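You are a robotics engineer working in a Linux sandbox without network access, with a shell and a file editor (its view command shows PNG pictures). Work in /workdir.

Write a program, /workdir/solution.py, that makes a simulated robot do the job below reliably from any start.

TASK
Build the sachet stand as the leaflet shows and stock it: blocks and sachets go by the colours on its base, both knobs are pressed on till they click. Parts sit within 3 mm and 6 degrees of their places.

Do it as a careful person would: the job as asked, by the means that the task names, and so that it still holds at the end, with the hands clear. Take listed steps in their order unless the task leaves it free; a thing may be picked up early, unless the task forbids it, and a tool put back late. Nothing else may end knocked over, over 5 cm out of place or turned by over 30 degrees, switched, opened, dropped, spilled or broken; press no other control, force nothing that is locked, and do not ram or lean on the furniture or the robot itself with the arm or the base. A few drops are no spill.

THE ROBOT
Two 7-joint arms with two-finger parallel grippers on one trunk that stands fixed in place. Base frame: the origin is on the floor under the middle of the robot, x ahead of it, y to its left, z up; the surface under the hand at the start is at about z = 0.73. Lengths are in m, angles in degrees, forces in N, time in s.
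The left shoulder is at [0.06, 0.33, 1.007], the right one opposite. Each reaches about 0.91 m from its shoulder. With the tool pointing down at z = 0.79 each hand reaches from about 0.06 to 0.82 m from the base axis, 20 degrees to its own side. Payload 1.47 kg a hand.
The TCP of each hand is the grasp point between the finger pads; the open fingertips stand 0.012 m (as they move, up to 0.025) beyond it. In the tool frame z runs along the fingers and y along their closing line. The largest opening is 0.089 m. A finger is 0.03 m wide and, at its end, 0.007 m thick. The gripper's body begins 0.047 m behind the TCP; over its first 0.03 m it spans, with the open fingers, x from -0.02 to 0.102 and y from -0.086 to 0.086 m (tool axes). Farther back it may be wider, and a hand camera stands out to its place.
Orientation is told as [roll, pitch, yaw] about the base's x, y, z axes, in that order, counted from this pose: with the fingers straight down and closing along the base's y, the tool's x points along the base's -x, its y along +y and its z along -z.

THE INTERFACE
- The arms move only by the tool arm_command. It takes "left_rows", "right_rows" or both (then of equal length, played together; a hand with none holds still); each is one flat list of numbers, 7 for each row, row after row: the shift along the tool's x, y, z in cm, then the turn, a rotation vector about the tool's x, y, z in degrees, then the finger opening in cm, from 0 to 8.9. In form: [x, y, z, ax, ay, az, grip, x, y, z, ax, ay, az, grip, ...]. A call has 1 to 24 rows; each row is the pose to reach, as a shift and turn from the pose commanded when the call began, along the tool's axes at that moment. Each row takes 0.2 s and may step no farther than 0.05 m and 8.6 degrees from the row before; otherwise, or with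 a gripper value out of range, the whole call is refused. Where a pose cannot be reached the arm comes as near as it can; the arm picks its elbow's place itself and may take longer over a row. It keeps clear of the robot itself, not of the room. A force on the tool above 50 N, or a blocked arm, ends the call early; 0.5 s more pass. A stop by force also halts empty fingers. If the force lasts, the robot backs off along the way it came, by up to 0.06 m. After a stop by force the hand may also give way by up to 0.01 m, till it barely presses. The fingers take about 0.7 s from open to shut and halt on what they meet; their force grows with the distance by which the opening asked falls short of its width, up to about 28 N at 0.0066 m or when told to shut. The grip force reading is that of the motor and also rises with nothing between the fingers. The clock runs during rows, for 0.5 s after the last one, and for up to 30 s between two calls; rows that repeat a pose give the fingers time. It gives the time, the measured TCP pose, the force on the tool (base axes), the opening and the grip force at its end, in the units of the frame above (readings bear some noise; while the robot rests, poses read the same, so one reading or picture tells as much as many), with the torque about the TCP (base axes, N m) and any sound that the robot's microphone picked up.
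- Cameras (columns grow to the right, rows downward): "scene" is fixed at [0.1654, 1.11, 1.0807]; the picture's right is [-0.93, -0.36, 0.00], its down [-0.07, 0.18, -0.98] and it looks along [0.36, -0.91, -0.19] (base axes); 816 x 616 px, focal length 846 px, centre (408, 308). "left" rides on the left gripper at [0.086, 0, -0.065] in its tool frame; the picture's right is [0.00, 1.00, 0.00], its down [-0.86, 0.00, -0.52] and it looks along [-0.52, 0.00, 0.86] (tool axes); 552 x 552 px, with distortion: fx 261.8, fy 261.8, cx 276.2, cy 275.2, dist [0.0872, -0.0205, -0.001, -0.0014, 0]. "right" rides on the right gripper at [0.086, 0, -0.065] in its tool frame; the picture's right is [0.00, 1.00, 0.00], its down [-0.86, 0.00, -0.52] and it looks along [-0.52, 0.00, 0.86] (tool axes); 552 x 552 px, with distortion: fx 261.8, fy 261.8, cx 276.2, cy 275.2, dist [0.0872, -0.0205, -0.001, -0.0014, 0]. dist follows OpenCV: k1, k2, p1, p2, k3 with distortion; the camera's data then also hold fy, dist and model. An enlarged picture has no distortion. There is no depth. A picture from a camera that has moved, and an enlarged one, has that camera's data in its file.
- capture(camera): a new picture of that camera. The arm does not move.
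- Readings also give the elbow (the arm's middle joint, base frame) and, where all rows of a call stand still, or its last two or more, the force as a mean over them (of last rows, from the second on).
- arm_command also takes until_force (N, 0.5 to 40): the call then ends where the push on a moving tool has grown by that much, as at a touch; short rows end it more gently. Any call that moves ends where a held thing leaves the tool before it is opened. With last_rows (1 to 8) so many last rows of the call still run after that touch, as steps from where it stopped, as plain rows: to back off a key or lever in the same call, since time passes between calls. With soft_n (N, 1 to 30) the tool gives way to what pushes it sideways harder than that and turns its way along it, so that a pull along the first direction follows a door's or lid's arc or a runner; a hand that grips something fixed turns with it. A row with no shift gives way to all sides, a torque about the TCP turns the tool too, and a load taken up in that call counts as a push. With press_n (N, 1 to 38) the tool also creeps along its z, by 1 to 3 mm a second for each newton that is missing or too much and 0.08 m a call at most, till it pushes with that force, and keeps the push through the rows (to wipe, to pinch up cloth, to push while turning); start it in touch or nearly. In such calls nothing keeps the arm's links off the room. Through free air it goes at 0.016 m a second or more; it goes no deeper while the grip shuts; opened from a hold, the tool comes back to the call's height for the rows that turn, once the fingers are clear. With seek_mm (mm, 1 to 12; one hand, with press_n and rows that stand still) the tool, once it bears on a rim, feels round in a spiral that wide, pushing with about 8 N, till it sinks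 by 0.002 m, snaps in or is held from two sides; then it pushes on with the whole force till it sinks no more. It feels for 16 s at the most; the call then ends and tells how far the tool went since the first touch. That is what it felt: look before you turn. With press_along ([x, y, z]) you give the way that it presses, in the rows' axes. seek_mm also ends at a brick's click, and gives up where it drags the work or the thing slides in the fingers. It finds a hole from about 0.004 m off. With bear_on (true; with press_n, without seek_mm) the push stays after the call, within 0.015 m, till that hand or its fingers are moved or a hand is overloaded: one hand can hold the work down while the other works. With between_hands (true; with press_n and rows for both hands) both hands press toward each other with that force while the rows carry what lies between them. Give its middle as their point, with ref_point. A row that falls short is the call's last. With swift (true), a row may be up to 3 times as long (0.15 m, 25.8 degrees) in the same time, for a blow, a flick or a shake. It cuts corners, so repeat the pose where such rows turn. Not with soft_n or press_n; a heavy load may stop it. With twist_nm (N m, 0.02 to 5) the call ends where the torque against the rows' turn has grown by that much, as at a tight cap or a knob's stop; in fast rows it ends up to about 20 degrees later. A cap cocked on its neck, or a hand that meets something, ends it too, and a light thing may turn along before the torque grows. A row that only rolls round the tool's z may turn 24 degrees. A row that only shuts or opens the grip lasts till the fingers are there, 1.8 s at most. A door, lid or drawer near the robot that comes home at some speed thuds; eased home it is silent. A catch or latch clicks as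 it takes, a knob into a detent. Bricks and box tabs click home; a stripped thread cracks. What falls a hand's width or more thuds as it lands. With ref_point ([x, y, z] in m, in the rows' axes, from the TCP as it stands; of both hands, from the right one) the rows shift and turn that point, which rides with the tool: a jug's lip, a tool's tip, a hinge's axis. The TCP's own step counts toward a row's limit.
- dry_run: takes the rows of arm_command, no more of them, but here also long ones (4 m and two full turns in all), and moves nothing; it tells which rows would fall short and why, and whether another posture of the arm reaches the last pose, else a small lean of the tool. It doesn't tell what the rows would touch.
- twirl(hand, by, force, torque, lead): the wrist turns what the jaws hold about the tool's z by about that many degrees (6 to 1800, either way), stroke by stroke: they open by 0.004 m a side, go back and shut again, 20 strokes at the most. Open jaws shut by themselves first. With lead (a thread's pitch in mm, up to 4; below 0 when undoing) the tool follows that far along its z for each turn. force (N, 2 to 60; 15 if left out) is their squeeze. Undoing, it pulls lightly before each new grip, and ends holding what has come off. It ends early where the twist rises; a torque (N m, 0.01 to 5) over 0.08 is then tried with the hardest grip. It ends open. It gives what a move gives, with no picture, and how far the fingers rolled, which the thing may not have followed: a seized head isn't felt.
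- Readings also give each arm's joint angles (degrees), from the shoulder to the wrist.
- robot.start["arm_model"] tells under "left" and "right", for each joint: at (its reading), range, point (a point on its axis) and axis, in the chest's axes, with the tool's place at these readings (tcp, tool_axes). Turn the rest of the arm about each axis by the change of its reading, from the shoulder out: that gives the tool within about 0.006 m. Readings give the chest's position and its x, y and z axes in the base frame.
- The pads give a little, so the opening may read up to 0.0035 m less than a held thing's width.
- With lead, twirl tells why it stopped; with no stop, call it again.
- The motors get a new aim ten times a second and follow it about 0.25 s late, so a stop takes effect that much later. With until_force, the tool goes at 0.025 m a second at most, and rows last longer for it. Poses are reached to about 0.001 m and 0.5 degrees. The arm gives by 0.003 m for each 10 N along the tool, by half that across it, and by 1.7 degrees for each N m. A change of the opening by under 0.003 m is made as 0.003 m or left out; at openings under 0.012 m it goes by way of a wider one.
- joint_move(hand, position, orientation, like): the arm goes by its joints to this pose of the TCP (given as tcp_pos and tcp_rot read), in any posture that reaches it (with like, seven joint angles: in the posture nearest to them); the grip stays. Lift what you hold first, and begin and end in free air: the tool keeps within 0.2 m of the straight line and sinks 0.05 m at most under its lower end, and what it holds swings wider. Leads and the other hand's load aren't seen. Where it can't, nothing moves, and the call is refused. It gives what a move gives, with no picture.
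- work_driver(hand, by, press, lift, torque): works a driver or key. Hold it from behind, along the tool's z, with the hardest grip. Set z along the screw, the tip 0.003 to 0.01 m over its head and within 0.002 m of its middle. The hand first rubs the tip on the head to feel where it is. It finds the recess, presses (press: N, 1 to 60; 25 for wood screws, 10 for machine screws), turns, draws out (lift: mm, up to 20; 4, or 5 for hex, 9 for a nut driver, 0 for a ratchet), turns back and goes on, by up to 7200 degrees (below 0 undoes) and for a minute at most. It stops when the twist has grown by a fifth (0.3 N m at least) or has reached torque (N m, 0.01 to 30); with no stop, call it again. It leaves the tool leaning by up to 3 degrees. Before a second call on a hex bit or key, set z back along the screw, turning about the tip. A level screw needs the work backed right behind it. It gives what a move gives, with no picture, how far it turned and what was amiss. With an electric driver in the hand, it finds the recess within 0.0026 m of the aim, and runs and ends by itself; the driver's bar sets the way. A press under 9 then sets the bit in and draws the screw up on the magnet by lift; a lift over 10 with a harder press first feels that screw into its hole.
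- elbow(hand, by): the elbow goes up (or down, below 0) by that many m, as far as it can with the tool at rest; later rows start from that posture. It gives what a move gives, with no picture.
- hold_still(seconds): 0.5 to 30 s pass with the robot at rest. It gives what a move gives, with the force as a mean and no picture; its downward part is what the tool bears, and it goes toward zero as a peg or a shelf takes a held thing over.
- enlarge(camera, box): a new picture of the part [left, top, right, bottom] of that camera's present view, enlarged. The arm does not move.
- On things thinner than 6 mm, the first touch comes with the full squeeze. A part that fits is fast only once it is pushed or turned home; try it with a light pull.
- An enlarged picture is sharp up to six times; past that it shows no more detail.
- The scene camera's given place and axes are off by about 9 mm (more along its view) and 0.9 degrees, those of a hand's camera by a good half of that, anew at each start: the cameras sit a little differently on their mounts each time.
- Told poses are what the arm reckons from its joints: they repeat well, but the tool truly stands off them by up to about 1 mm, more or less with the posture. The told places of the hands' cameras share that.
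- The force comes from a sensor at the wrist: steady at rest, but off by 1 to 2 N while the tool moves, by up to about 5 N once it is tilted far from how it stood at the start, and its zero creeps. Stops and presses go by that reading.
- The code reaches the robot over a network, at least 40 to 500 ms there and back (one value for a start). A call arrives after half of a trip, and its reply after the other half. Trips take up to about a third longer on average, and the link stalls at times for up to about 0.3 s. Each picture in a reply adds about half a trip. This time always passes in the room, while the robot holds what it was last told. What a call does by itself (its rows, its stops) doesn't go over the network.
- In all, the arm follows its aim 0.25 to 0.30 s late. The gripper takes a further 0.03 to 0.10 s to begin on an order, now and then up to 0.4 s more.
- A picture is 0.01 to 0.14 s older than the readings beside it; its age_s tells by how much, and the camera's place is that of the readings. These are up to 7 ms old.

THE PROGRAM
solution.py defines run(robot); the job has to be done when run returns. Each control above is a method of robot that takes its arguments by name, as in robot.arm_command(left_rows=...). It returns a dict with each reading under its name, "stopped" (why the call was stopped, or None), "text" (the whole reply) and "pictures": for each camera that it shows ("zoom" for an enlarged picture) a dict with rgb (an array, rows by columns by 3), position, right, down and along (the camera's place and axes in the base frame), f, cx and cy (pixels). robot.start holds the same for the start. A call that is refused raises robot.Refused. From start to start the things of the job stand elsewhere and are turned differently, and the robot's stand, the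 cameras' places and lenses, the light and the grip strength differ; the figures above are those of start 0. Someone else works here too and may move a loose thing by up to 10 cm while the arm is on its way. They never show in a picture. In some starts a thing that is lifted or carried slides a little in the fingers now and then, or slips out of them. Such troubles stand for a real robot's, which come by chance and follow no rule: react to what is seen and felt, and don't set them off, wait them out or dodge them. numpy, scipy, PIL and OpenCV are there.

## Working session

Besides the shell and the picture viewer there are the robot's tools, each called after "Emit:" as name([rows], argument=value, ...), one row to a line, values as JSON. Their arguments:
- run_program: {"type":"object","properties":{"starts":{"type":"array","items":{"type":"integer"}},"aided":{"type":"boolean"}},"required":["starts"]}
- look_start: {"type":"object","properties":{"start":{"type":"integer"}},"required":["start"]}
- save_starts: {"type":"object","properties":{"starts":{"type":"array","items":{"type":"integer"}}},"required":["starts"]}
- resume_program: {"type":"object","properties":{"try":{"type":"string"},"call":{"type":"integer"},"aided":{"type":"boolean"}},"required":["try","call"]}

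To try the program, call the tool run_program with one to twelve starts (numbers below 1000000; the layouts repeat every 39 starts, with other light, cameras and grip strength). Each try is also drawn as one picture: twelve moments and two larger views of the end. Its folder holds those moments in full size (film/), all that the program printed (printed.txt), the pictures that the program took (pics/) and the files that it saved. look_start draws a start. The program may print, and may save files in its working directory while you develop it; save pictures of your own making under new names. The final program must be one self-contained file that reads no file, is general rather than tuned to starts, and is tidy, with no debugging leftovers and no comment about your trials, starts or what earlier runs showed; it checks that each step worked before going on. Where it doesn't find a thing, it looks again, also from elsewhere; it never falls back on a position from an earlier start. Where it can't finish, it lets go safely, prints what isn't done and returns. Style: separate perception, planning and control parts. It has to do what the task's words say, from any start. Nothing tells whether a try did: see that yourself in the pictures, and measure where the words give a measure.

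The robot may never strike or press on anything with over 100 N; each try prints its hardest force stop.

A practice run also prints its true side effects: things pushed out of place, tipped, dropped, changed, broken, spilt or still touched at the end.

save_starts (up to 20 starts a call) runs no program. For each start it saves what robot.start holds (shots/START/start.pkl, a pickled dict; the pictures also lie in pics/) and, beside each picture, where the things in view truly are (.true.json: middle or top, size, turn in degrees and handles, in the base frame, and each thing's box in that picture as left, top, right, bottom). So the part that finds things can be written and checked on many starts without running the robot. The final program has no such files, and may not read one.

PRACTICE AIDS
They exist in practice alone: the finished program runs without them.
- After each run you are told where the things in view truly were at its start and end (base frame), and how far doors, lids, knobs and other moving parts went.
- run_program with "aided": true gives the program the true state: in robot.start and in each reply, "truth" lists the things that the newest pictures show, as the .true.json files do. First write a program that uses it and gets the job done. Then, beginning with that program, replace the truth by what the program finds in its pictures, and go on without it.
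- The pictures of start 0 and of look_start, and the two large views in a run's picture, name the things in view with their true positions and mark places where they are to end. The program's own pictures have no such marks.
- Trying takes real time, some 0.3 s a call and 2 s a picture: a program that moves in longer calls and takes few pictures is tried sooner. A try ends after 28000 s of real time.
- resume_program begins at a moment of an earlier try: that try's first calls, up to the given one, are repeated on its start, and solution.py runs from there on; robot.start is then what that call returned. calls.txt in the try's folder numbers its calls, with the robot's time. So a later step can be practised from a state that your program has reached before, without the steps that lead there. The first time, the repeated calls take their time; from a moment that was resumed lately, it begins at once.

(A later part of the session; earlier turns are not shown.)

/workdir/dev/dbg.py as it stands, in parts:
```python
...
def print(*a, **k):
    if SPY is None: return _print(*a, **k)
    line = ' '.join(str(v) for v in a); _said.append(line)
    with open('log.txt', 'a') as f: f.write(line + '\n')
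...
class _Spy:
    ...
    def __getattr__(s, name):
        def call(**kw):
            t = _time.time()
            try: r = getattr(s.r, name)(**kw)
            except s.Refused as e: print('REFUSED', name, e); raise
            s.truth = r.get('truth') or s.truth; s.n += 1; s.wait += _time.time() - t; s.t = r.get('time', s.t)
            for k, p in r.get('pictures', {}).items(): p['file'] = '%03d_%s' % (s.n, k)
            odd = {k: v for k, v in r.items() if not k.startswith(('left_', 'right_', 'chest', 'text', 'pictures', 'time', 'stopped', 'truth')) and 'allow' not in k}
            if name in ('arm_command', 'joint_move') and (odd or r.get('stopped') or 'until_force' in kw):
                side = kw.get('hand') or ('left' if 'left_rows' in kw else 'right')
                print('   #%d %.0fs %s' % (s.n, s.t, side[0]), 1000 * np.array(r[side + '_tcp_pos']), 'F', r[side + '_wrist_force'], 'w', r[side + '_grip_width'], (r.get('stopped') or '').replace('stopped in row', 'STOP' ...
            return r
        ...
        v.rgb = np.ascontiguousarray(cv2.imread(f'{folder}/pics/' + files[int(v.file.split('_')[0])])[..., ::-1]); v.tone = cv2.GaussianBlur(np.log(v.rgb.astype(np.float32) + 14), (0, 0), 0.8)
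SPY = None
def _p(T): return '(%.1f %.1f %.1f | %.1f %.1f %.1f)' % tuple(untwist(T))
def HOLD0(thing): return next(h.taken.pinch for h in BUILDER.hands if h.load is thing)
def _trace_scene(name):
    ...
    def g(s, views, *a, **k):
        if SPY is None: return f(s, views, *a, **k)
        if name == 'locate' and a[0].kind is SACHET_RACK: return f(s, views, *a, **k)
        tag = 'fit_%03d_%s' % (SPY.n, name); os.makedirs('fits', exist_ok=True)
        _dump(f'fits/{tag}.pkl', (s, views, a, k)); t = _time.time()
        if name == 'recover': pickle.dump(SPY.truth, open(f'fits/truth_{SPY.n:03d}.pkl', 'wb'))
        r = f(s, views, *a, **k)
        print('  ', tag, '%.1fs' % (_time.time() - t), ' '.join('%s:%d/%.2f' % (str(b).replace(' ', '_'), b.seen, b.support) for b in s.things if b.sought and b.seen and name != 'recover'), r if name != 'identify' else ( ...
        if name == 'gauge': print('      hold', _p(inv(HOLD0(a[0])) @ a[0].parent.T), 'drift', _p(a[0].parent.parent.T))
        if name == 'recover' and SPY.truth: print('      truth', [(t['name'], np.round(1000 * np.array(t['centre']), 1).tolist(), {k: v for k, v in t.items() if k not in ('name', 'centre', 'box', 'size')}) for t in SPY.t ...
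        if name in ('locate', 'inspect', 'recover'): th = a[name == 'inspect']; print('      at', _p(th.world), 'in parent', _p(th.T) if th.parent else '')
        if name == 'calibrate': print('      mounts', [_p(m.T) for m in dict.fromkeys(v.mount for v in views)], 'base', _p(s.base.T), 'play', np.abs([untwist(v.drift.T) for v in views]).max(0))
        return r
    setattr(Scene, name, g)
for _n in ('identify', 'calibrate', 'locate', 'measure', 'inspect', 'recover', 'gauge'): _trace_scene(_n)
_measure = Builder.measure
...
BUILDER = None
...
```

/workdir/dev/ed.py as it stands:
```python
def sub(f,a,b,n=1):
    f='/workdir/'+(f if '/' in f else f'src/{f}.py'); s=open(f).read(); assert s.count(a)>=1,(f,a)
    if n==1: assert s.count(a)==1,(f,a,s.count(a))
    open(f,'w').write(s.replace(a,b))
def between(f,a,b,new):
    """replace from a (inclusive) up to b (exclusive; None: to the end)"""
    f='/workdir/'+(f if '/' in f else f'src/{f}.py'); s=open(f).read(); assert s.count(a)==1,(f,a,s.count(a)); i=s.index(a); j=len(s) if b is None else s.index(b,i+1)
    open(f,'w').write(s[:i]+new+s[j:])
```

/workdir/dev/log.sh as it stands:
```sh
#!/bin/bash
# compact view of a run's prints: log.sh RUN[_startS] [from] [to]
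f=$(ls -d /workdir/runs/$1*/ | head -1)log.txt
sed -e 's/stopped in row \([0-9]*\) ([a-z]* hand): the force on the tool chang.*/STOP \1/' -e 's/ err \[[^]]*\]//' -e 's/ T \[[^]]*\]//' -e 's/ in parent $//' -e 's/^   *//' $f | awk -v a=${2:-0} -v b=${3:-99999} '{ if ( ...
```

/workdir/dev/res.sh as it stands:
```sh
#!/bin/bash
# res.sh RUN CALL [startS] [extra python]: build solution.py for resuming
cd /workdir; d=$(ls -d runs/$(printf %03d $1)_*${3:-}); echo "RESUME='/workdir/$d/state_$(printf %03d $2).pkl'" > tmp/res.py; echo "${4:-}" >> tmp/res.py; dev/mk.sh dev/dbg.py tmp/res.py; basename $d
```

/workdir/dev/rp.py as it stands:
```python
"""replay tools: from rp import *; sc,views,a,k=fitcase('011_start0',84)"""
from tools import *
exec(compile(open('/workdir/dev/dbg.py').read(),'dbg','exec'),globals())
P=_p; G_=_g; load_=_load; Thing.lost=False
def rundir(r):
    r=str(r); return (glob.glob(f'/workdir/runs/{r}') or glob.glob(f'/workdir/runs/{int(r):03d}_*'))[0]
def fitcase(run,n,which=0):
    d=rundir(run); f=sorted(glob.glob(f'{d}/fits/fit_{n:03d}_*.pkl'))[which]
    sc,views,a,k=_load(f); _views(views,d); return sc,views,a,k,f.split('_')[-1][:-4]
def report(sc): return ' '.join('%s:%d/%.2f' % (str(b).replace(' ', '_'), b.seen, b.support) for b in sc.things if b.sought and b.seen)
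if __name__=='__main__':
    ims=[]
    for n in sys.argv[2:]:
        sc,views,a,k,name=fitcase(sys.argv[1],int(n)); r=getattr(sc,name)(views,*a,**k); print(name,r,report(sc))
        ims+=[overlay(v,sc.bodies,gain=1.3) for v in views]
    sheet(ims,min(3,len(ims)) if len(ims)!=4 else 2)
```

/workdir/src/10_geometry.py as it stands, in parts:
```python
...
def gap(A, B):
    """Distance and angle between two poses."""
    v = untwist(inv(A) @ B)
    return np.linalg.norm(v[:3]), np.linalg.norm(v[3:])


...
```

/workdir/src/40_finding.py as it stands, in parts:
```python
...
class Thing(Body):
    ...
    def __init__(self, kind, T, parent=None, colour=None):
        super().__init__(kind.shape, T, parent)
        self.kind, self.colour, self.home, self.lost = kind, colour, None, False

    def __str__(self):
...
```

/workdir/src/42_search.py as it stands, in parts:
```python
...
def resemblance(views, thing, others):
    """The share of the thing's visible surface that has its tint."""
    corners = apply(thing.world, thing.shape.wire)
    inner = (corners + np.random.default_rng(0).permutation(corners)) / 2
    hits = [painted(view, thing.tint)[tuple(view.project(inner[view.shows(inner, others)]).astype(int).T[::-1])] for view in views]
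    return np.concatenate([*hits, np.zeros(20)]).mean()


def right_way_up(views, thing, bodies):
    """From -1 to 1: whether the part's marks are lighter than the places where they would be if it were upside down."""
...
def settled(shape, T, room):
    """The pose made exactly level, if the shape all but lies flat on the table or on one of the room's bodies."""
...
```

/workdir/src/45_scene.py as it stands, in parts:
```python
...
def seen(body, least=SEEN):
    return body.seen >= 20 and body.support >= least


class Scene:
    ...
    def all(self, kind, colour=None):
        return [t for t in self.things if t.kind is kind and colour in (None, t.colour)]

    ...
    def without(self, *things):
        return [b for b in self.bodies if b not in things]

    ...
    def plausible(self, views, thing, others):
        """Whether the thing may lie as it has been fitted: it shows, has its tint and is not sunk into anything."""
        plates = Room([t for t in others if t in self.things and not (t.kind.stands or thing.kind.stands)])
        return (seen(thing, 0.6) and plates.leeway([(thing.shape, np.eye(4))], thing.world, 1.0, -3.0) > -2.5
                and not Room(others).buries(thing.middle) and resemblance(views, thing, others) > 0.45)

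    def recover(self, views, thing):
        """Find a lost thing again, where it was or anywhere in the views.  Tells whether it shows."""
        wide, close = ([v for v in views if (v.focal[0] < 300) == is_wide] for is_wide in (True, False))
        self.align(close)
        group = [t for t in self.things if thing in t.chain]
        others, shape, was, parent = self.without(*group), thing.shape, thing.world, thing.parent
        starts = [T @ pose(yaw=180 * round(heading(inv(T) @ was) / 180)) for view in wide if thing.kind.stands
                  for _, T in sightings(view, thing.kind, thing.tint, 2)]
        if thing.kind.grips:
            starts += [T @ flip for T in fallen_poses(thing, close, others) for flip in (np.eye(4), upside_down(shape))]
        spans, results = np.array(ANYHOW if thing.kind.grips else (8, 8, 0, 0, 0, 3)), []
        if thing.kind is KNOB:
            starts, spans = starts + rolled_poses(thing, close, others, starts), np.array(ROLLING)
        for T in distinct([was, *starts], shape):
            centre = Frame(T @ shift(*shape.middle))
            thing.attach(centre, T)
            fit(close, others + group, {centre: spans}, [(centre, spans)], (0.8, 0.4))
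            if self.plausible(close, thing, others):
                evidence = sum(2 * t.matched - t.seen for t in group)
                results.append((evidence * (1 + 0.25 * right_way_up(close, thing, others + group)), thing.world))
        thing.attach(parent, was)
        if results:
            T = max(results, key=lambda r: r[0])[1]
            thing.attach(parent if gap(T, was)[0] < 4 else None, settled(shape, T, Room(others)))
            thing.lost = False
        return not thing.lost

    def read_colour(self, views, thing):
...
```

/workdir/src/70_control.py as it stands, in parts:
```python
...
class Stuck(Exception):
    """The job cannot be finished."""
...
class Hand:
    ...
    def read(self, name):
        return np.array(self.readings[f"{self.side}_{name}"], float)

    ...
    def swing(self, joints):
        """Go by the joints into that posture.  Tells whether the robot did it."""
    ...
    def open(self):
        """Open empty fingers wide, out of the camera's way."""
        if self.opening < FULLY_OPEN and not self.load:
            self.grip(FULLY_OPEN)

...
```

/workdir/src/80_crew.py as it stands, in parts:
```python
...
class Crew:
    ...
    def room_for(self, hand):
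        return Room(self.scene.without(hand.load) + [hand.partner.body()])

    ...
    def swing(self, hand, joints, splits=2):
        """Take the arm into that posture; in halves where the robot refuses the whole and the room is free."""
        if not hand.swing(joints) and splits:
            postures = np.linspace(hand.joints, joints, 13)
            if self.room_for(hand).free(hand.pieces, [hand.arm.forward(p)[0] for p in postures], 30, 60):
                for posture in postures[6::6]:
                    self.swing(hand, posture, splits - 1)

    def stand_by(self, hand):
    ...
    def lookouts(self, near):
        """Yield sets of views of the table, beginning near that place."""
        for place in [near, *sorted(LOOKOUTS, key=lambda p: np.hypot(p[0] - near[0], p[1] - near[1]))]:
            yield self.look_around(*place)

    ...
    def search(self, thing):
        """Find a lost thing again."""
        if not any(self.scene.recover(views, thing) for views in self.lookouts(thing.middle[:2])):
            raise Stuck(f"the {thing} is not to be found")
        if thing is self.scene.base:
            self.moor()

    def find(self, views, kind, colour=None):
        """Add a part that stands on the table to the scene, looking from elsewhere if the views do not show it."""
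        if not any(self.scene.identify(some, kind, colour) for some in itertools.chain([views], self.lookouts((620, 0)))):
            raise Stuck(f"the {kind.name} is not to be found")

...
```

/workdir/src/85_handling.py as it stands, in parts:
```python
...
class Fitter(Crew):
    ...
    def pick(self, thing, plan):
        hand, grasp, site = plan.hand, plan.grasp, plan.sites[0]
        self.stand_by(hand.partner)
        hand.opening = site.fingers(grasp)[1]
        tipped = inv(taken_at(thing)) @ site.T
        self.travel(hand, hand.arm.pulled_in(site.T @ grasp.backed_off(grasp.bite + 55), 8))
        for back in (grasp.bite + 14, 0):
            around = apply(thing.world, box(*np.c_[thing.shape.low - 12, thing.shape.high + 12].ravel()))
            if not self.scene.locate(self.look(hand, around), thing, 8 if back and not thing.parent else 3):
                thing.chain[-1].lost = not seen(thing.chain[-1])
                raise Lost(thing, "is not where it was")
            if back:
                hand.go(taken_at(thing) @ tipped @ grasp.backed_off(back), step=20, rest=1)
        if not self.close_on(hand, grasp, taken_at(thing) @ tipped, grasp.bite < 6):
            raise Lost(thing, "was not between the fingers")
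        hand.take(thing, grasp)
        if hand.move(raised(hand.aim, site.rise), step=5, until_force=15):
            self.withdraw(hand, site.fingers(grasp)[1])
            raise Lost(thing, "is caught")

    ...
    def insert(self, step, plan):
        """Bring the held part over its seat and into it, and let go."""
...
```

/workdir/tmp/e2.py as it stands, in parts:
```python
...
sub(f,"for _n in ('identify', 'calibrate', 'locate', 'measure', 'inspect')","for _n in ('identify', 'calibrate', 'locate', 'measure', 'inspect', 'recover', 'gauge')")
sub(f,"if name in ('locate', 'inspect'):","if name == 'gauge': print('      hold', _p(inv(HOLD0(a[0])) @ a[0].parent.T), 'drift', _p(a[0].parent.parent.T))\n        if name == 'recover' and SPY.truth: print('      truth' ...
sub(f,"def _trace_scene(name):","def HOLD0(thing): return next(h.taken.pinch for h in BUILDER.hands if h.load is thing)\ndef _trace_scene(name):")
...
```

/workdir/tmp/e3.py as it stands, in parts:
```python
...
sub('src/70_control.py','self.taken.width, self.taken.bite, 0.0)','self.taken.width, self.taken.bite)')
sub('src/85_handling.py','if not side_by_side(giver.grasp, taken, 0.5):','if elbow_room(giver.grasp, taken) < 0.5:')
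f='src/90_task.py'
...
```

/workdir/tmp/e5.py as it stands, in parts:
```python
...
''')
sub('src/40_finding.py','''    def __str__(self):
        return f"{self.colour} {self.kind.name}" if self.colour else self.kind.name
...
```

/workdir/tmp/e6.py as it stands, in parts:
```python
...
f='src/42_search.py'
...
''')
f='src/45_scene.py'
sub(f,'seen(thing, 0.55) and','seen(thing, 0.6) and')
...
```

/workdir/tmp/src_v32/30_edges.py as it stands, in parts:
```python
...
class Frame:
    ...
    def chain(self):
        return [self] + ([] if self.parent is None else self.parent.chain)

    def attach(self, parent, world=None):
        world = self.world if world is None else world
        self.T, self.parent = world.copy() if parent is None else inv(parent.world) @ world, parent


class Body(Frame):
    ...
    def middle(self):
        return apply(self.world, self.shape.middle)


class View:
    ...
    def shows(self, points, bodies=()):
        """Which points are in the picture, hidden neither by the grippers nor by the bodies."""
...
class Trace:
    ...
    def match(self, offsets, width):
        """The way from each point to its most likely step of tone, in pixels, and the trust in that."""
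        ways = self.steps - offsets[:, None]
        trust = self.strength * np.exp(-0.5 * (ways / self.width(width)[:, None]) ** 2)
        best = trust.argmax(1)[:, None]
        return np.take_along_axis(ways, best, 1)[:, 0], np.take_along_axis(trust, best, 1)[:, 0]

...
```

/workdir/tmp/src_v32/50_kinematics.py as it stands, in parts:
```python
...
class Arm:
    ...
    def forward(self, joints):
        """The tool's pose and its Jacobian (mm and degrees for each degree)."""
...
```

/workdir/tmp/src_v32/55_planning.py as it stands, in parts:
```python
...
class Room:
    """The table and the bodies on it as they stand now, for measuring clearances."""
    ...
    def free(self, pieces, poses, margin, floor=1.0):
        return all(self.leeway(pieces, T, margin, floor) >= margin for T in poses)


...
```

Emit:
resume_program(try="032_start50", call=455)

```text
start 50: the program ran to its end; ended at 1476 s after 388 calls; force stops 0; side effects: none; picture: runs/035_start50/film.png
truly, at the start (base frame, m): stand base middle [0.626, 0.105, 0.738], turned -95.0 degrees; end board middle [0.527, 0.322, 0.816], turned 0.0 degrees; side rail middle [0.595, 0.398, 0.755], turned 0.0 degrees; end board middle [0.663, 0.322, 0.816], turned 0.0 degrees; side rail middle [0.595, 0.36, 0.755], turned 0.0 degrees; top bar middle [0.44, 0.102, 0.736], turned -91.0 degrees; drinks sign middle [0.595, 0.284, 0.758], turned 0.0 degrees; sachet block middle [0.7, -0.086, 0.748], turned -85.0 degrees; lime sachet middle [0.58, -0.185, 0.775], turned -90.0 degrees; lime sachet middle [0.682, -0.185, 0.775], turned -90.0 degrees; sachet block middle [0.444, -0.097, 0.748], turned 63.0 degrees; cherry sachet middle [0.509, -0.185, 0.775], turned -90.0 degrees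; cherry sachet middle [0.611, -0.185, 0.775], turned -90.0 degrees; sachet block middle [0.559, -0.07, 0.748], turned 0.0 degrees; plum sachet middle [0.543, -0.185, 0.775], turned -90.0 degrees; plum sachet middle [0.645, -0.185, 0.775], turned -90.0 degrees
truly, at the end (base frame, m): stand base middle [0.631, 0.103, 0.738], turned -93.0 degrees; end board middle [0.625, -0.001, 0.817], turned -3.0 degrees; side rail middle [0.71, 0.119, 0.733], turned -94.0 degrees; end board middle [0.637, 0.209, 0.817], turned -3.0 degrees; side rail middle [0.589, 0.106, 0.766], turned -93.0 degrees; top bar middle [0.44, 0.102, 0.736], turned -91.0 degrees; drinks sign middle [0.595, 0.284, 0.758], turned 0.0 degrees; sachet block middle [0.634, 0.17, 0.759], turned -3.0 degrees; lime sachet middle [0.633, 0.155, 0.786], turned 177.0 degrees; lime sachet middle [0.635, 0.183, 0.786], turned 177.0 degrees; sachet block middle [0.631, 0.104, 0.759], turned 177.0 degrees; cherry sachet middle [0.632, 0.089, 0.786], turned 177.0 degrees; cherry sachet middle [0.633, 0.116, 0.786], turned 177.0 degrees; sachet block middle [0.627, 0.038, 0.759], turned -3.0 degrees; plum sachet middle [0.625, 0.024, 0.786], turned 177.0 degrees; plum sachet middle [0.627, 0.052, 0.786], turned 176.0 degrees
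the side rail slipped out of the fingers; REFUSED joint_move it found no way there; nothing moved; REFUSED joint_move it found no way there; nothing moved; REFUSED joint_move it found no way there; nothing moved; REFUSED joint_move it found no way there; nothing moved; REFUSED joint_move it found no way there; nothing moved; REFUSED joint_move it found no way there; nothing moved; the side rail is not where it was; the side rail is not where it was; the side rail is not where it was; the side rail is not where it was; the side rail is not where it was; the side rail is not where it was; the side rail is not where it was; the side rail is not where it was; <run_path>.Stuck: too long; END calls 837 sim 1475.4 real 436 waiting 251 | fitted 0
```

```bash
cd /workdir; dev/log.sh 035_start50 | grep -v '^low' | cut -c1-230 | head -110
```

```text
-- #455 0s hand_over right gives w6 bite 14 at (0 0 -11) z(-0.00 0.00 1.00), taken w6 bite 9 at (-33 0 56) z(-0.00 0.00 -1.00) at (426.6 -23.6 1044.5 | -59.2 -76.0 -80.4) (1.0s)
the side rail slipped out of the fingers
-- #456 833s search side rail from [ 472.28   -1.73 1113.48] (0.0s)
fit_475_recover 6.9s  False
at (462.5 -15.8 1123.8 | -14.2 130.1 55.8)
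REFUSED joint_move it found no way there; nothing moved
REFUSED joint_move it found no way there; nothing moved
REFUSED joint_move it found no way there; nothing moved
REFUSED joint_move it found no way there; nothing moved
REFUSED joint_move it found no way there; nothing moved
REFUSED joint_move it found no way there; nothing moved
fit_493_recover 4.9s  False
at (462.5 -15.8 1123.8 | -14.2 130.1 55.8)
fit_513_recover 6.3s  True
at (621.9 -238.0 729.3 | -33.3 -0.3 0.0)
== #513 924s side rail right tilt 35 w6 bite 24 at (122 0 43) z(0.17 -0.00 -0.98) open 24 cost 8.6 sites 1 (7.3s)
fit_515_locate 0.0s side_rail:171/0.33 False
at (621.9 -238.0 729.3 | -33.3 -0.3 0.0)
the side rail is not where it was
-- #515 941s search side rail from [ 621.82 -226.97  745.98] (0.0s)
fit_535_recover 6.6s  False
at (621.9 -238.0 729.3 | -33.3 -0.3 0.0)
fit_552_recover 6.5s  True
at (619.4 -237.8 729.7 | -33.3 -0.3 0.1)
== #552 986s side rail right tilt 44 w6 bite 16 at (95 0 55) z(0.50 -0.00 -0.87) open 17 cost 9.0 sites 1 (8.4s)
fit_554_locate 0.0s side_rail:102/0.42 False
at (619.4 -237.8 729.7 | -33.3 -0.3 0.1)
the side rail is not where it was
-- #554 1004s search side rail from [ 619.27 -226.87  746.37] (0.0s)
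fit_574_recover 7.5s  False
at (619.4 -237.8 729.7 | -33.3 -0.3 0.1)
fit_591_recover 6.4s  True
at (619.2 -237.7 729.6 | -33.3 -0.2 0.0)
== #591 1052s side rail left tilt 44 w6 bite 16 at (95 0 55) z(0.50 -0.00 -0.87) open 17 cost 13.1 sites 1 (8.3s)
fit_595_locate 0.0s side_rail:95/0.42 False
at (619.2 -237.7 729.6 | -33.3 -0.2 0.0)
the side rail is not where it was
-- #595 1080s search side rail from [ 619.09 -226.75  746.36] (0.0s)
fit_616_recover 7.5s  False
at (619.2 -237.7 729.6 | -33.3 -0.2 0.0)
fit_633_recover 6.7s  True
at (619.1 -237.7 729.6 | -33.4 -0.2 0.1)
== #633 1135s side rail left tilt 44 w6 bite 16 at (95 0 55) z(0.50 -0.00 -0.87) open 17 cost 14.7 sites 1 (8.0s)
fit_637_locate 0.0s side_rail:81/0.49 True
at (617.1 -237.9 729.6 | -33.4 -0.2 0.2)
fit_639_locate 0.0s side_rail:84/0.29 False
at (617.1 -237.9 729.6 | -33.4 -0.2 0.2)
the side rail is not where it was
-- #639 1165s search side rail from [ 617.01 -226.86  746.28] (0.0s)
fit_660_recover 7.2s  False
at (617.1 -237.9 729.6 | -33.4 -0.2 0.2)
fit_677_recover 6.6s  True
at (624.8 -215.8 763.0 | 146.7 0.1 0.3)
== #677 1222s side rail right tilt 36 w6 bite 16 at (95 0 -12) z(0.26 0.00 0.97) open 24 cost 6.7 sites 1 (3.9s)
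fit_679_locate 0.0s side_rail:141/0.40 False
at (624.8 -215.8 763.0 | 146.7 0.1 0.3)
the side rail is not where it was
-- #679 1237s search side rail from [ 624.92 -226.74  746.29] (0.0s)
fit_699_recover 6.8s  False
at (624.8 -215.8 763.0 | 146.7 0.1 0.3)
fit_716_recover 6.4s  True
at (624.9 -215.7 763.1 | 146.7 0.0 0.4)
== #716 1282s side rail right tilt 36 w6 bite 16 at (95 0 -12) z(0.26 0.00 0.97) open 24 cost 7.5 sites 1 (4.0s)
fit_719_locate 0.0s side_rail:122/0.32 False
at (624.9 -215.7 763.1 | 146.7 0.0 0.4)
the side rail is not where it was
-- #719 1300s search side rail from [ 624.98 -226.71  746.38] (0.0s)
fit_740_recover 6.3s  False
at (624.9 -215.7 763.1 | 146.7 0.0 0.4)
fit_757_recover 5.9s  True
at (625.1 -215.7 762.8 | 146.7 0.0 0.4)
== #757 1350s side rail right tilt 36 w6 bite 16 at (95 0 -12) z(0.26 0.00 0.97) open 24 cost 8.2 sites 1 (3.6s)
fit_759_locate 0.0s side_rail:142/0.39 False
at (625.1 -215.7 762.8 | 146.7 0.0 0.4)
the side rail is not where it was
-- #759 1363s search side rail from [ 625.21 -226.71  746.09] (0.0s)
fit_779_recover 7.1s  False
at (625.1 -215.7 762.8 | 146.7 0.0 0.4)
fit_796_recover 6.4s  True
at (625.0 -215.7 762.9 | 146.7 0.0 0.3)
== #796 1407s side rail right tilt 36 w6 bite 16 at (95 0 -12) z(0.26 0.00 0.97) open 24 cost 9.0 sites 1 (4.5s)
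fit_799_locate 0.0s side_rail:125/0.31 False
at (625.0 -215.7 762.9 | 146.7 0.0 0.3)
the side rail is not where it was
-- #799 1426s search side rail from [ 625.04 -226.72  746.18] (0.0s)
fit_820_recover 7.1s  False
at (625.0 -215.7 762.9 | 146.7 0.0 0.3)
fit_837_recover 8.1s  True
at (625.0 -215.7 763.1 | 146.7 0.0 0.3)
Traceback (most recent call last):
File "solution.py", line 2718, in run
b.build(); b.stand_clear()
~~~~~~~^^
File "solution.py", line 2543, in build
self.carry_out(step)
~~~~~~~~~~~~~~^^^^^^
File "solution.py", line 2530, in carry_out
self.advance(step)
~~~~~~~~~~~~^^^^^^
File "solution.py", line 2660, in _a
if step.n > 24: raise Stuck('too long')
^^^^^^^^^^^^^^^^^^^^^^^
<run_path>.Stuck: too long
END calls 837 sim 1475.4 real 436 waiting 251
```

```bash
cd /workdir; sed -n '454,495p' runs/035_start50/calls.txt | awk '{printf "%s %s %s; ", $1,$2,$4}'; echo; ./py dev/cl.py 035_start50 513
```

```text
454 829.3 arm_command; 455 830.8 arm_command; 456 833.2 arm_command; 457 838.7 arm_command; 458 841.6 arm_command; 459 843.3 arm_command; 460 843.5 capture; 461 843.8 enlarge; 462 845.8 arm_command; 463 845.9 capture; 464 846.1 enlarge; 465 848.1 arm_command; 466 848.3 capture; 467 848.5 enlarge; 468 849.8 arm_command; 469 852.4 joint_move; 470 853.7 arm_command; 471 853.8 capture; 472 854.1 enlarge; 473 856.0 arm_command; 474 856.2 capture; 475 856.4 enlarge; 476 869.0 arm_command; 477 869.9 arm_command; 478 875.5 arm_command; 479 876.4 arm_command; 480 876.5 capture; 481 876.8 enlarge; 482 878.8 arm_command; 483 879.0 capture; 484 879.2 enlarge; 485 880.5 arm_command; 486 883.1 joint_move; 487 884.6 arm_command; 488 884.7 capture; 489 885.0 enlarge; 490 889.0 arm_command; 491 889.2 capture; 492 889.4 enlarge; 493 890.8 arm_command; 494 900.4 joint_move;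 495 901.5 arm_command; 
5 views; cloud 1341 2.6s
True (621.9 -238.0 729.3 | -33.3 -0.3 0.0) [ 621.82 -226.97  745.98] side_rail:1391/0.55
     335 [ 622. -227.  746.]  -33.3 -0.3 0.0) sup 0.65 seen 1093 res 0.90 up 0.00 True
     313 [ 619. -228.  748.]  149.3 0.2 -0.0) sup 0.64 seen 1111 res 0.91 up 0.00 True
     135 [ 638. -229.  748.]  0.2 -38.4 -175.8) sup 0.55 seen 1391 res 0.89 up 0.00 False
     124 [ 642. -229.  748.]  -24.6 -0.1 0.1) sup 0.55 seen 1372 res 0.90 up 0.00 False
     104 [ 638. -229.  748.]  -0.1 175.7 -38.3) sup 0.54 seen 1402 res 0.95 up 0.00 False
```

View /workdir/tmp/m.png

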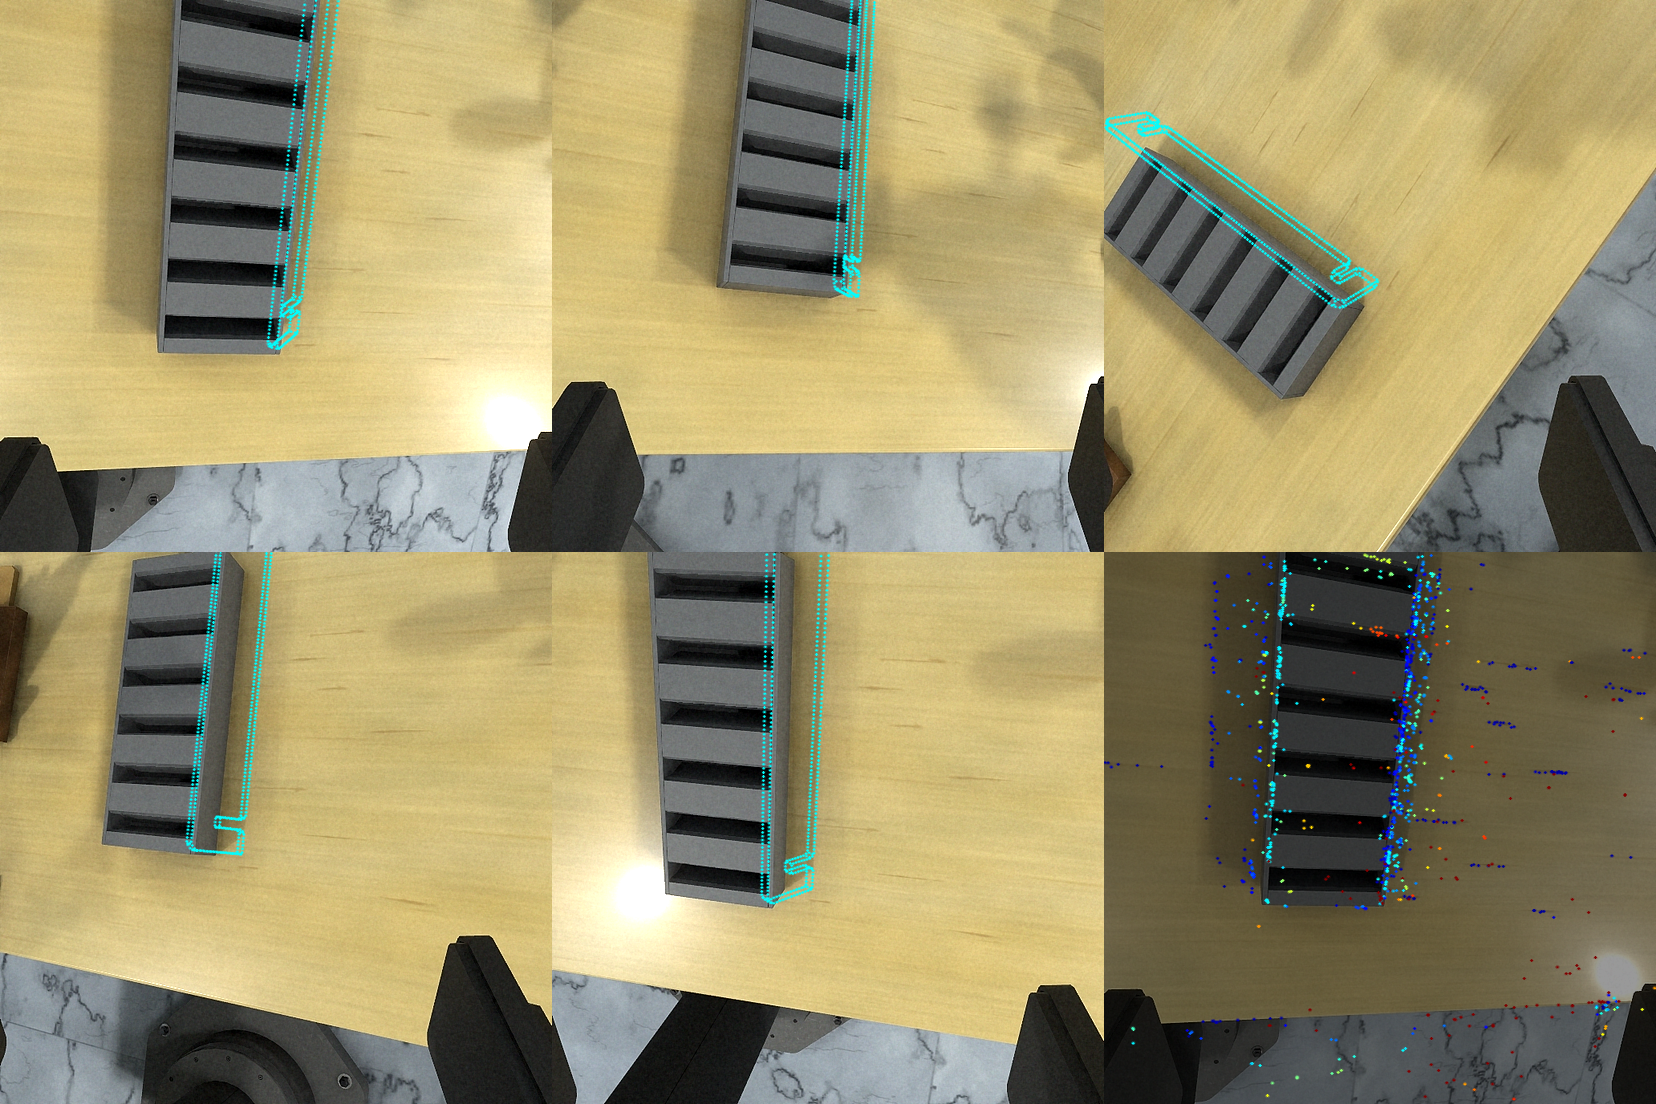

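```bash
cd /workdir; cat > dev/t31.py <<'E'
from rp import *
import re
runs=sys.argv[1].split(',')
for d in sorted(sum((glob.glob('/workdir/runs/%s_start*'%r) for r in runs),[])):
    L=open(d+'/log.txt').read().split('\n') if os.path.exists(d+'/log.txt') else []
    for i,l in enumerate(L):
        m=re.match(r'\s*fit_(\d+)_recover .* True',l)
        if not m: continue
        n=int(m[1]); nxt=[x for x in L[i+1:i+8] if '_locate' in x][:2]
        try: sc,views,a,k,name=fitcase(os.path.basename(d),n)
        except Exception as e: continue
        th=a[0]; cand=[]; pl=Scene.plausible
        def spy(s,v,t,o):
            r=pl(s,v,t,o)
            if r: cand.append((2*t.matched-t.seen,t.support,t.seen,resemblance(v,t,o),t.middle.round()))
            return r
        Scene.plausible=spy; r=sc.recover(views,th); Scene.plausible=pl
        c=max(cand,key=lambda c:c[0]) if cand else None
        print(os.path.basename(d),n,th.kind.name,r,c and 'ev %d sup %.2f seen %d res %.2f %s'%c,[x.split()[-1] for x in nxt],flush=True)
E
(OMP_NUM_THREADS=1 ./py dev/t31.py 026,027,028,029,030 > tmp/a.txt 2>&1 & OMP_NUM_THREADS=1 ./py dev/t31.py 031,032,034 > tmp/b.txt 2>&1; wait); cat tmp/a.txt tmp/b.txt | cut -c1-130
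```

```text
027_start0 151 sachet True ev 1619 sup 0.96 seen 1755 res 0.77 [ 590. -161.  735.] ['True', 'True']
027_start0 338 end board True ev 1355 sup 0.90 seen 1691 res 0.96 [640. 358. 778.] ['True', 'True']
027_start0 462 knob True ev 258 sup 0.76 seen 488 res 0.98 [698. 127. 740.] ['True', 'True']
027_start0 519 knob True ev 227 sup 0.75 seen 463 res 0.98 [718.  36. 740.] ['True', 'True']
027_start12 128 sachet True ev 457 sup 0.72 seen 1053 res 0.88 [ 547. -286.  774.] ['True', 'True']
027_start12 273 sachet True ev 492 sup 0.77 seen 924 res 0.73 [ 682. -285.  774.] ['True', 'True']
027_start12 350 end board True ev 1243 sup 0.87 seen 1671 res 0.88 [663. 221. 816.] ['True', 'True']
027_start12 401 side rail True ev 1431 sup 0.95 seen 1599 res 0.97 [622. 204. 754.] ['True', 'True']
027_start3 53 block True ev 1705 sup 0.94 seen 1917 res 0.95 [ 539. -233.  748.] ['True', 'True']
027_start3 223 sachet True ev 870 sup 0.88 seen 1132 res 0.61 [ 512. -334.  776.] ['True', 'True']
027_start3 345 end board True ev 786 sup 0.74 seen 1640 res 0.93 [563. 173. 816.] ['True', 'True']
027_start4 315 side rail True ev 991 sup 0.89 seen 1271 res 0.97 [549. 249. 760.] ['True', 'True']
027_start4 369 side rail True ev 1456 sup 0.92 seen 1726 res 0.97 [547. 195. 748.] ['True', 'True']
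027_start4 495 knob True ev 290 sup 0.80 seen 488 res 0.98 [684.  82. 741.] ['True', 'True']
027_start6 177 sachet True ev 650 sup 0.83 seen 988 res 0.68 [ 463. -234.  775.] ['True', 'True']
027_start6 301 end board True ev 1407 sup 0.87 seen 1901 res 0.97 [495. 198. 777.] ['True', 'True']
027_start6 329 end board True ev 872 sup 0.75 seen 1748 res 0.97 [450. 194. 749.] ['True', 'True']
027_start6 400 end board True ev 946 sup 0.75 seen 1876 res 0.97 [629. 224. 749.] ['True', 'True']
027_start6 468 side rail True ev 893 sup 0.86 seen 1255 res 0.95 [537. 341. 748.] ['True', 'True']
027_start6 492 side rail True ev 1082 sup 0.94 seen 1222 res 0.85 [545. 309. 755.] ['True', 'True']
027_start6 659 side rail False None []
027_start7 154 sachet True ev 1155 sup 0.92 seen 1381 res 0.82 [ 630. -254.  786.] ['True', 'True']
027_start7 245 sachet True ev 773 sup 0.87 seen 1035 res 0.75 [ 579. -234.  775.] ['True', 'True']
027_start7 344 end board True ev 1173 sup 0.88 seen 1543 res 0.94 [662. 277. 816.] ['True', 'True']
027_start8 249 sachet True ev 409 sup 0.72 seen 939 res 0.72 [ 632. -184.  771.] ['True', 'True']
027_start8 301 end board True ev 1296 sup 0.87 seen 1730 res 0.96 [482. 361. 814.] ['True', 'True']
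027_start8 367 rack of boards True ev 477 sup 0.61 seen 2165 res 0.81 [545. 342. 737.] []
027_start8 384 side rail True ev 1075 sup 0.95 seen 1207 res 0.88 [545. 361. 754.] ['True', 'True']
027_start8 431 side rail True ev 562 sup 0.82 seen 886 res 0.92 [545. 402. 755.] ['True', 'True']
027_start8 460 side rail True ev 1348 sup 0.94 seen 1522 res 0.93 [536. 381. 749.] ['True', 'True']
027_start8 530 top bar True ev 1797 sup 0.82 seen 2809 res 0.89 [441.  13. 736.] ['True', 'True']
027_start8 583 knob True ev 293 sup 0.80 seen 489 res 0.98 [684.  93. 741.] ['True', 'True']
027_start8 642 knob True ev 308 sup 0.82 seen 488 res 0.98 [659.  13. 741.] ['True', 'True']
027_start8 715 sign True ev 457 sup 0.82 seen 713 res 0.93 [545. 285. 758.] ['True', 'True']
027_start9 159 sachet True ev 1716 sup 0.95 seen 1890 res 0.96 [ 639. -275.  735.] ['True', 'True']
027_start9 330 end board True ev 1155 sup 0.81 seen 1869 res 0.97 [693.  12. 742.] ['True', 'True']
027_start9 400 end board True ev 1417 sup 0.88 seen 1869 res 0.96 [531.  37. 765.] ['True', 'True']
028_start12 463 side rail True ev 1139 sup 0.79 seen 1953 res 0.99 [781. 431. 732.] ['True', 'True']
028_start12 493 side rail True ev 1176 sup 0.80 seen 1954 res 0.99 [780. 431. 733.] ['True', 'True']
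028_start12 525 side rail True ev 1186 sup 0.80 seen 1954 res 0.99 [779. 430. 733.] ['True', 'True']
028_start12 555 side rail True ev 1193 sup 0.81 seen 1953 res 0.99 [781. 430. 733.] ['True', 'True']
028_start12 587 side rail True ev 1197 sup 0.81 seen 1953 res 0.99 [780. 430. 733.] []
029_start18 401 top bar True ev 1984 sup 0.85 seen 2820 res 0.93 [428. 130. 735.] ['True', 'True']
029_start18 453 knob True ev 342 sup 0.85 seen 490 res 0.98 [ 446. -107.  741.] ['True', 'True']
029_start20 444 sign True ev 200 sup 0.62 seen 854 res 0.93 [495. 226. 759.] ['True', 'True']
029_start21 177 sachet True ev 1756 sup 0.96 seen 1890 res 0.97 [ 653. -235.  735.] ['True', 'True']
029_start21 436 top bar True ev 1483 sup 0.77 seen 2705 res 0.90 [545. -12. 735.] ['True', 'True']
029_start22 327 side rail True ev 796 sup 0.99 seen 818 res 0.75 [506. -35. 765.] ['True', 'True']
029_start22 377 side rail True ev 772 sup 0.96 seen 834 res 0.67 [590. -36. 766.] ['True', 'True']
029_start25 457 sign True ev 572 sup 0.89 seen 740 res 0.81 [641. 201. 747.] ['True', 'True']
029_start25 485 sign True ev 591 sup 0.90 seen 735 res 0.85 [633. 187. 747.] ['True', 'True']
029_start25 513 sign True ev 617 sup 0.91 seen 747 res 0.84 [639. 190. 747.] []
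030_start25 457 sign True ev 692 sup 0.97 seen 742 res 0.81 [645. 165. 747.] ['True', 'True']
031_start28 474 sign True ev 458 sup 0.83 seen 704 res 0.66 [660.   3. 898.] ['True', 'True']
031_start29 372 top bar True ev 1802 sup 0.82 seen 2832 res 0.89 [ 420. -130.  735.] ['True', 'True']
031_start29 510 sign True ev 484 sup 0.86 seen 672 res 0.76 [570. -50. 898.] ['True', 'True']
031_start30 303 end board True ev 1556 sup 0.90 seen 1928 res 0.96 [664. 197. 775.] ['True', 'True']
031_start33 58 block True ev 1624 sup 0.91 seen 1976 res 0.94 [ 546. -137.  748.] ['True', 'True']
031_start35 414 knob True ev 353 sup 0.86 seen 489 res 0.98 [ 585. -148.  901.] ['True', 'True']
031_start36 381 top bar True ev 1692 sup 0.96 seen 1842 res 0.77 [ 519. -141.  873.] ['True', 'True']
031_start36 536 sign True ev 624 sup 0.96 seen 684 res 0.69 [514. -85. 899.] []
032_start38 132 knob False None ['True', 'True']
032_start40 138 knob True ev 335 sup 0.84 seen 489 res 0.97 [861.  -6. 741.] ['True', 'True']
032_start40 316 end board True ev 1165 sup 0.85 seen 1667 res 0.96 [578. 123. 816.] ['True', 'True']
032_start40 347 end board True ev 1256 sup 0.85 seen 1784 res 0.96 [578. 123. 816.] ['True', 'True']
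032_start40 399 end board True ev 1143 sup 0.81 seen 1853 res 0.96 [717. -10. 794.] ['True', 'True']
032_start43 478 sign True ev 539 sup 0.90 seen 681 res 0.73 [561. -41. 899.] ['True', 'True']
032_start44 199 sachet True ev 1195 sup 0.83 seen 1833 res 0.68 [ 623. -170.  745.] ['True', 'True']
032_start46 498 sign True ev 565 sup 0.91 seen 681 res 0.67 [622.  49. 898.] ['True', 'True']
032_start49 120 knob True ev 344 sup 0.85 seen 490 res 0.98 [868.  -5. 741.] ['True', 'True']
032_start49 524 sign True ev 454 sup 0.83 seen 680 res 0.66 [673.  11. 898.] ['True', 'True']
032_start50 431 side rail True ev 1211 sup 0.83 seen 1825 res 0.98 [606. 442. 733.] ['True', 'True']
032_start50 480 side rail True ev 1386 sup 0.86 seen 1914 res 0.75 [ 563. -289.  751.] ['True', 'True']
032_start50 581 top bar True ev 2206 sup 0.89 seen 2828 res 0.90 [462.  46. 735.] ['True', 'True']
034_start41 447 knob True ev 273 sup 0.80 seen 461 res 0.98 [ 813. -199.  742.] ['True', 'True']
```

```bash
cd /workdir; cat > tmp/e.py <<'E'
import sys; sys.path.insert(0,'dev')
from ed import *
sub('45_scene','''    def recover(self, views, thing):
        """Find a lost thing again, where it was or anywhere in the views.  Tells whether it shows."""
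''','''    def finds(self, views, thing):
        """The poses in which the views show a lost thing, as (evidence, whether it is beyond doubt, pose)."""
''')
sub('45_scene','''            if self.plausible(close, thing, others):
                evidence = sum(2 * t.matched - t.seen for t in group)
                results.append((evidence * (1 + 0.25 * right_way_up(close, thing, others + group)), thing.world))
        thing.attach(parent, was)
        if results:
            T = max(results, key=lambda r: r[0])[1]
            thing.attach(parent if gap(T, was)[0] < 4 else None, settled(shape, T, Room(others)))
            thing.lost = False
        return not thing.lost
''','''            misses = sum(np.linalg.norm(thing.middle - place) < 25 for place in thing.missed_at)
            if misses < 3 and self.plausible(close, thing, others):
                evidence = sum(2 * t.matched - t.seen for t in group) * 0.3 ** misses
                evidence *= 1 + 0.25 * right_way_up(close, thing, others + group)
                results.append((evidence, not thing.kind.grips or thing.support > 0.7 and not misses, thing.world))
        thing.attach(parent, was)
        return results

    def restore(self, thing, T):
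        """Note that a lost thing has been found at T."""
        others = self.without(*(t for t in self.things if thing in t.chain))
        thing.attach(thing.parent if gap(T, thing.world)[0] < 4 else None, settled(thing.shape, T, Room(others)))
        thing.lost = False
''')
sub('80_crew','''        """Find a lost thing again."""
        if not any(self.scene.recover(views, thing) for views in self.lookouts(thing.middle[:2])):
            raise Stuck(f"the {thing} is not to be found")
''','''        """Find a lost thing again, looking on from place to place while there is doubt."""
        best = (-np.inf, False, None)
        for views in self.lookouts(thing.middle[:2]):
            best = _, sure, T = max([best, *self.scene.finds(views, thing)], key=lambda find: find[0])
            if sure:
                break
        if T is None:
            raise Stuck(f"the {thing} is not to be found")
        self.scene.restore(thing, T)
''')
sub('80_crew','''        """Take the arm into that posture; in halves where the robot refuses the whole and the room is free."""
        if not hand.swing(joints) and splits:
            postures = np.linspace(hand.joints, joints, 13)
            if self.room_for(hand).free(hand.pieces, [hand.arm.forward(p)[0] for p in postures], 30, 60):
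                for posture in postures[6::6]:
                    self.swing(hand, posture, splits - 1)
''','''        """Take the arm into that posture, in halves if the robot refuses the whole.  Tells whether it got there."""
        postures = np.linspace(hand.joints, joints, 13)
        return hand.swing(joints) or (
            splits and self.room_for(hand).free(hand.pieces, [hand.arm.forward(p)[0] for p in postures], 30, 60)
            and all(self.swing(hand, posture, splits - 1) for posture in postures[6::6]))
''')
sub('40_finding','''        self.kind, self.colour, self.home, self.lost = kind, colour, None, False
''','''        self.kind, self.colour, self.home, self.lost, self.missed_at = kind, colour, None, False, ()
''')
sub('85_handling','''                thing.chain[-1].lost = not seen(thing.chain[-1])
''','''                thing.chain[-1].lost = not seen(thing.chain[-1])
                thing.missed_at += (thing.middle,) * (thing.parent is None)
''')
s=open('dev/dbg.py').read()
s=s.replace("name == 'recover'","name == 'finds'").replace("name != 'recover'","name != 'finds'").replace("'inspect', 'recover', 'gauge')","'inspect', 'finds', 'gauge')").replace("if name in ('locate', 'inspect', 'recover')","if name in ('locate', 'inspect')")
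s=s.replace("r if name != 'identify' else (a, r and _p(r.T))[1])","['%d %s %s' % (e, u, _p(T)) for e, u, T in sorted(r, key=lambda f: -f[0])[:2]] if name == 'finds' else r if name != 'identify' else (a, r and _p(r.T))[1])")
s=s.replace("except s.Refused as e: print('REFUSED', name, e); raise","""except s.Refused as e:
                print('REFUSED', name, e)
                if name == 'joint_move': print('      from', next(h for h in BUILDER.hands if h.side == kw['hand']).joints, 'to', np.array(kw['like']), kw['hand'], np.array(kw['position']), 'tools', [h.T[:3, 3] for h in BUILDER.hands])
                raise""")
s=s.replace("SPY = None\ndef _p(T)","SPY = None\nThing.missed_at = ()\ndef _p(T)")
open('dev/dbg.py','w').write(s)
s=open('dev/rp.py').read()
s=s.replace("def rundir(r):","""def _recover(s,views,thing):
    r=s.finds(views,thing)
    if r: s.restore(thing,max(r,key=lambda f:f[0])[2])
    return bool(r)
Scene.recover=_recover
def rundir(r):""")
open('dev/rp.py','w').write(s)
E
python3 tmp/e.py; grep -n "missed_at\|recover" src/*.py; ls runs/035_start50/state_4* runs/035_start50/state_51*; dev/res.sh 35 456 start50 "LAST=12"
```

```text
src/40_finding.py:14:        self.kind, self.colour, self.home, self.lost, self.missed_at = kind, colour, None, False, ()
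src/45_scene.py:176:            misses = sum(np.linalg.norm(thing.middle - place) < 25 for place in thing.missed_at)
src/85_handling.py:34:                thing.missed_at += (thing.middle,) * (thing.parent is None)
runs/035_start50/state_455.pkl
runs/035_start50/state_456.pkl
runs/035_start50/state_513.pkl
runs/035_start50/state_515.pkl
035_start50
```

Emit:
resume_program(try="035_start50", call=456)

```text
start 50: the program ran to its end; ended at 1729 s after 569 calls; force stops 0; side effects: none; picture: runs/036_start50/film.png
truly, at the start (base frame, m): stand base middle [0.626, 0.105, 0.738], turned -95.0 degrees; end board middle [0.527, 0.322, 0.816], turned 0.0 degrees; side rail middle [0.595, 0.398, 0.755], turned 0.0 degrees; end board middle [0.663, 0.322, 0.816], turned 0.0 degrees; side rail middle [0.595, 0.36, 0.755], turned 0.0 degrees; top bar middle [0.44, 0.102, 0.736], turned -91.0 degrees; drinks sign middle [0.595, 0.284, 0.758], turned 0.0 degrees; sachet block middle [0.7, -0.086, 0.748], turned -85.0 degrees; lime sachet middle [0.58, -0.185, 0.775], turned -90.0 degrees; lime sachet middle [0.682, -0.185, 0.775], turned -90.0 degrees; sachet block middle [0.444, -0.097, 0.748], turned 63.0 degrees; cherry sachet middle [0.509, -0.185, 0.775], turned -90.0 degrees; cherry sachet middle [0.611, -0.185, 0.775], turned -90.0 degrees; sachet block middle [0.559, -0.07, 0.748], turned 0.0 degrees; plum sachet middle [0.543, -0.185, 0.775], turned -90.0 degrees; plum sachet middle [0.645, -0.185, 0.775], turned -90.0 degrees
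truly, at the end (base frame, m): stand base middle [0.631, 0.103, 0.738], turned -93.0 degrees; end board middle [0.625, -0.001, 0.817], turned -3.0 degrees; side rail middle [0.71, 0.119, 0.733], turned -94.0 degrees; end board middle [0.637, 0.209, 0.817], turned -3.0 degrees; side rail middle [0.589, 0.106, 0.766], turned -93.0 degrees; top bar middle [0.44, 0.102, 0.736], turned -91.0 degrees; drinks sign middle [0.595, 0.284, 0.758], turned 0.0 degrees; sachet block middle [0.634, 0.17, 0.759], turned -3.0 degrees; lime sachet middle [0.633, 0.155, 0.786], turned 177.0 degrees; lime sachet middle [0.635, 0.183, 0.786], turned 177.0 degrees; sachet block middle [0.631, 0.104, 0.759], turned 177.0 degrees; cherry sachet middle [0.632, 0.089, 0.786], turned 177.0 degrees; cherry sachet middle [0.633, 0.116, 0.786], turned 177.0 degrees; sachet block middle [0.627, 0.038, 0.759], turned -3.0 degrees; plum sachet middle [0.625, 0.024, 0.786], turned 177.0 degrees; plum sachet middle [0.627, 0.052, 0.786], turned 176.0 degrees
joint_move it found no way there; nothing moved; the side rail is not where it was; REFUSED joint_move it found no way there; nothing moved; REFUSED joint_move it found no way there; nothing moved; REFUSED joint_move it found no way there; nothing moved; the side rail is not where it was; REFUSED joint_move it found no way there; nothing moved; REFUSED joint_move it found no way there; nothing moved; REFUSED joint_move it found no way there; nothing moved; REFUSED joint_move it found no way there; nothing moved; REFUSED joint_move it found no way there; nothing moved; REFUSED joint_move it found no way there; nothing moved; REFUSED joint_move it found no way there; nothing moved; REFUSED joint_move it found no way there; nothing moved; REFUSED joint_move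 it found no way there; nothing moved; <run_path>.Stuck: the side rail is not to be found; END calls 999 sim 1728.4 real 619 waiting 393 | fitted 0
```

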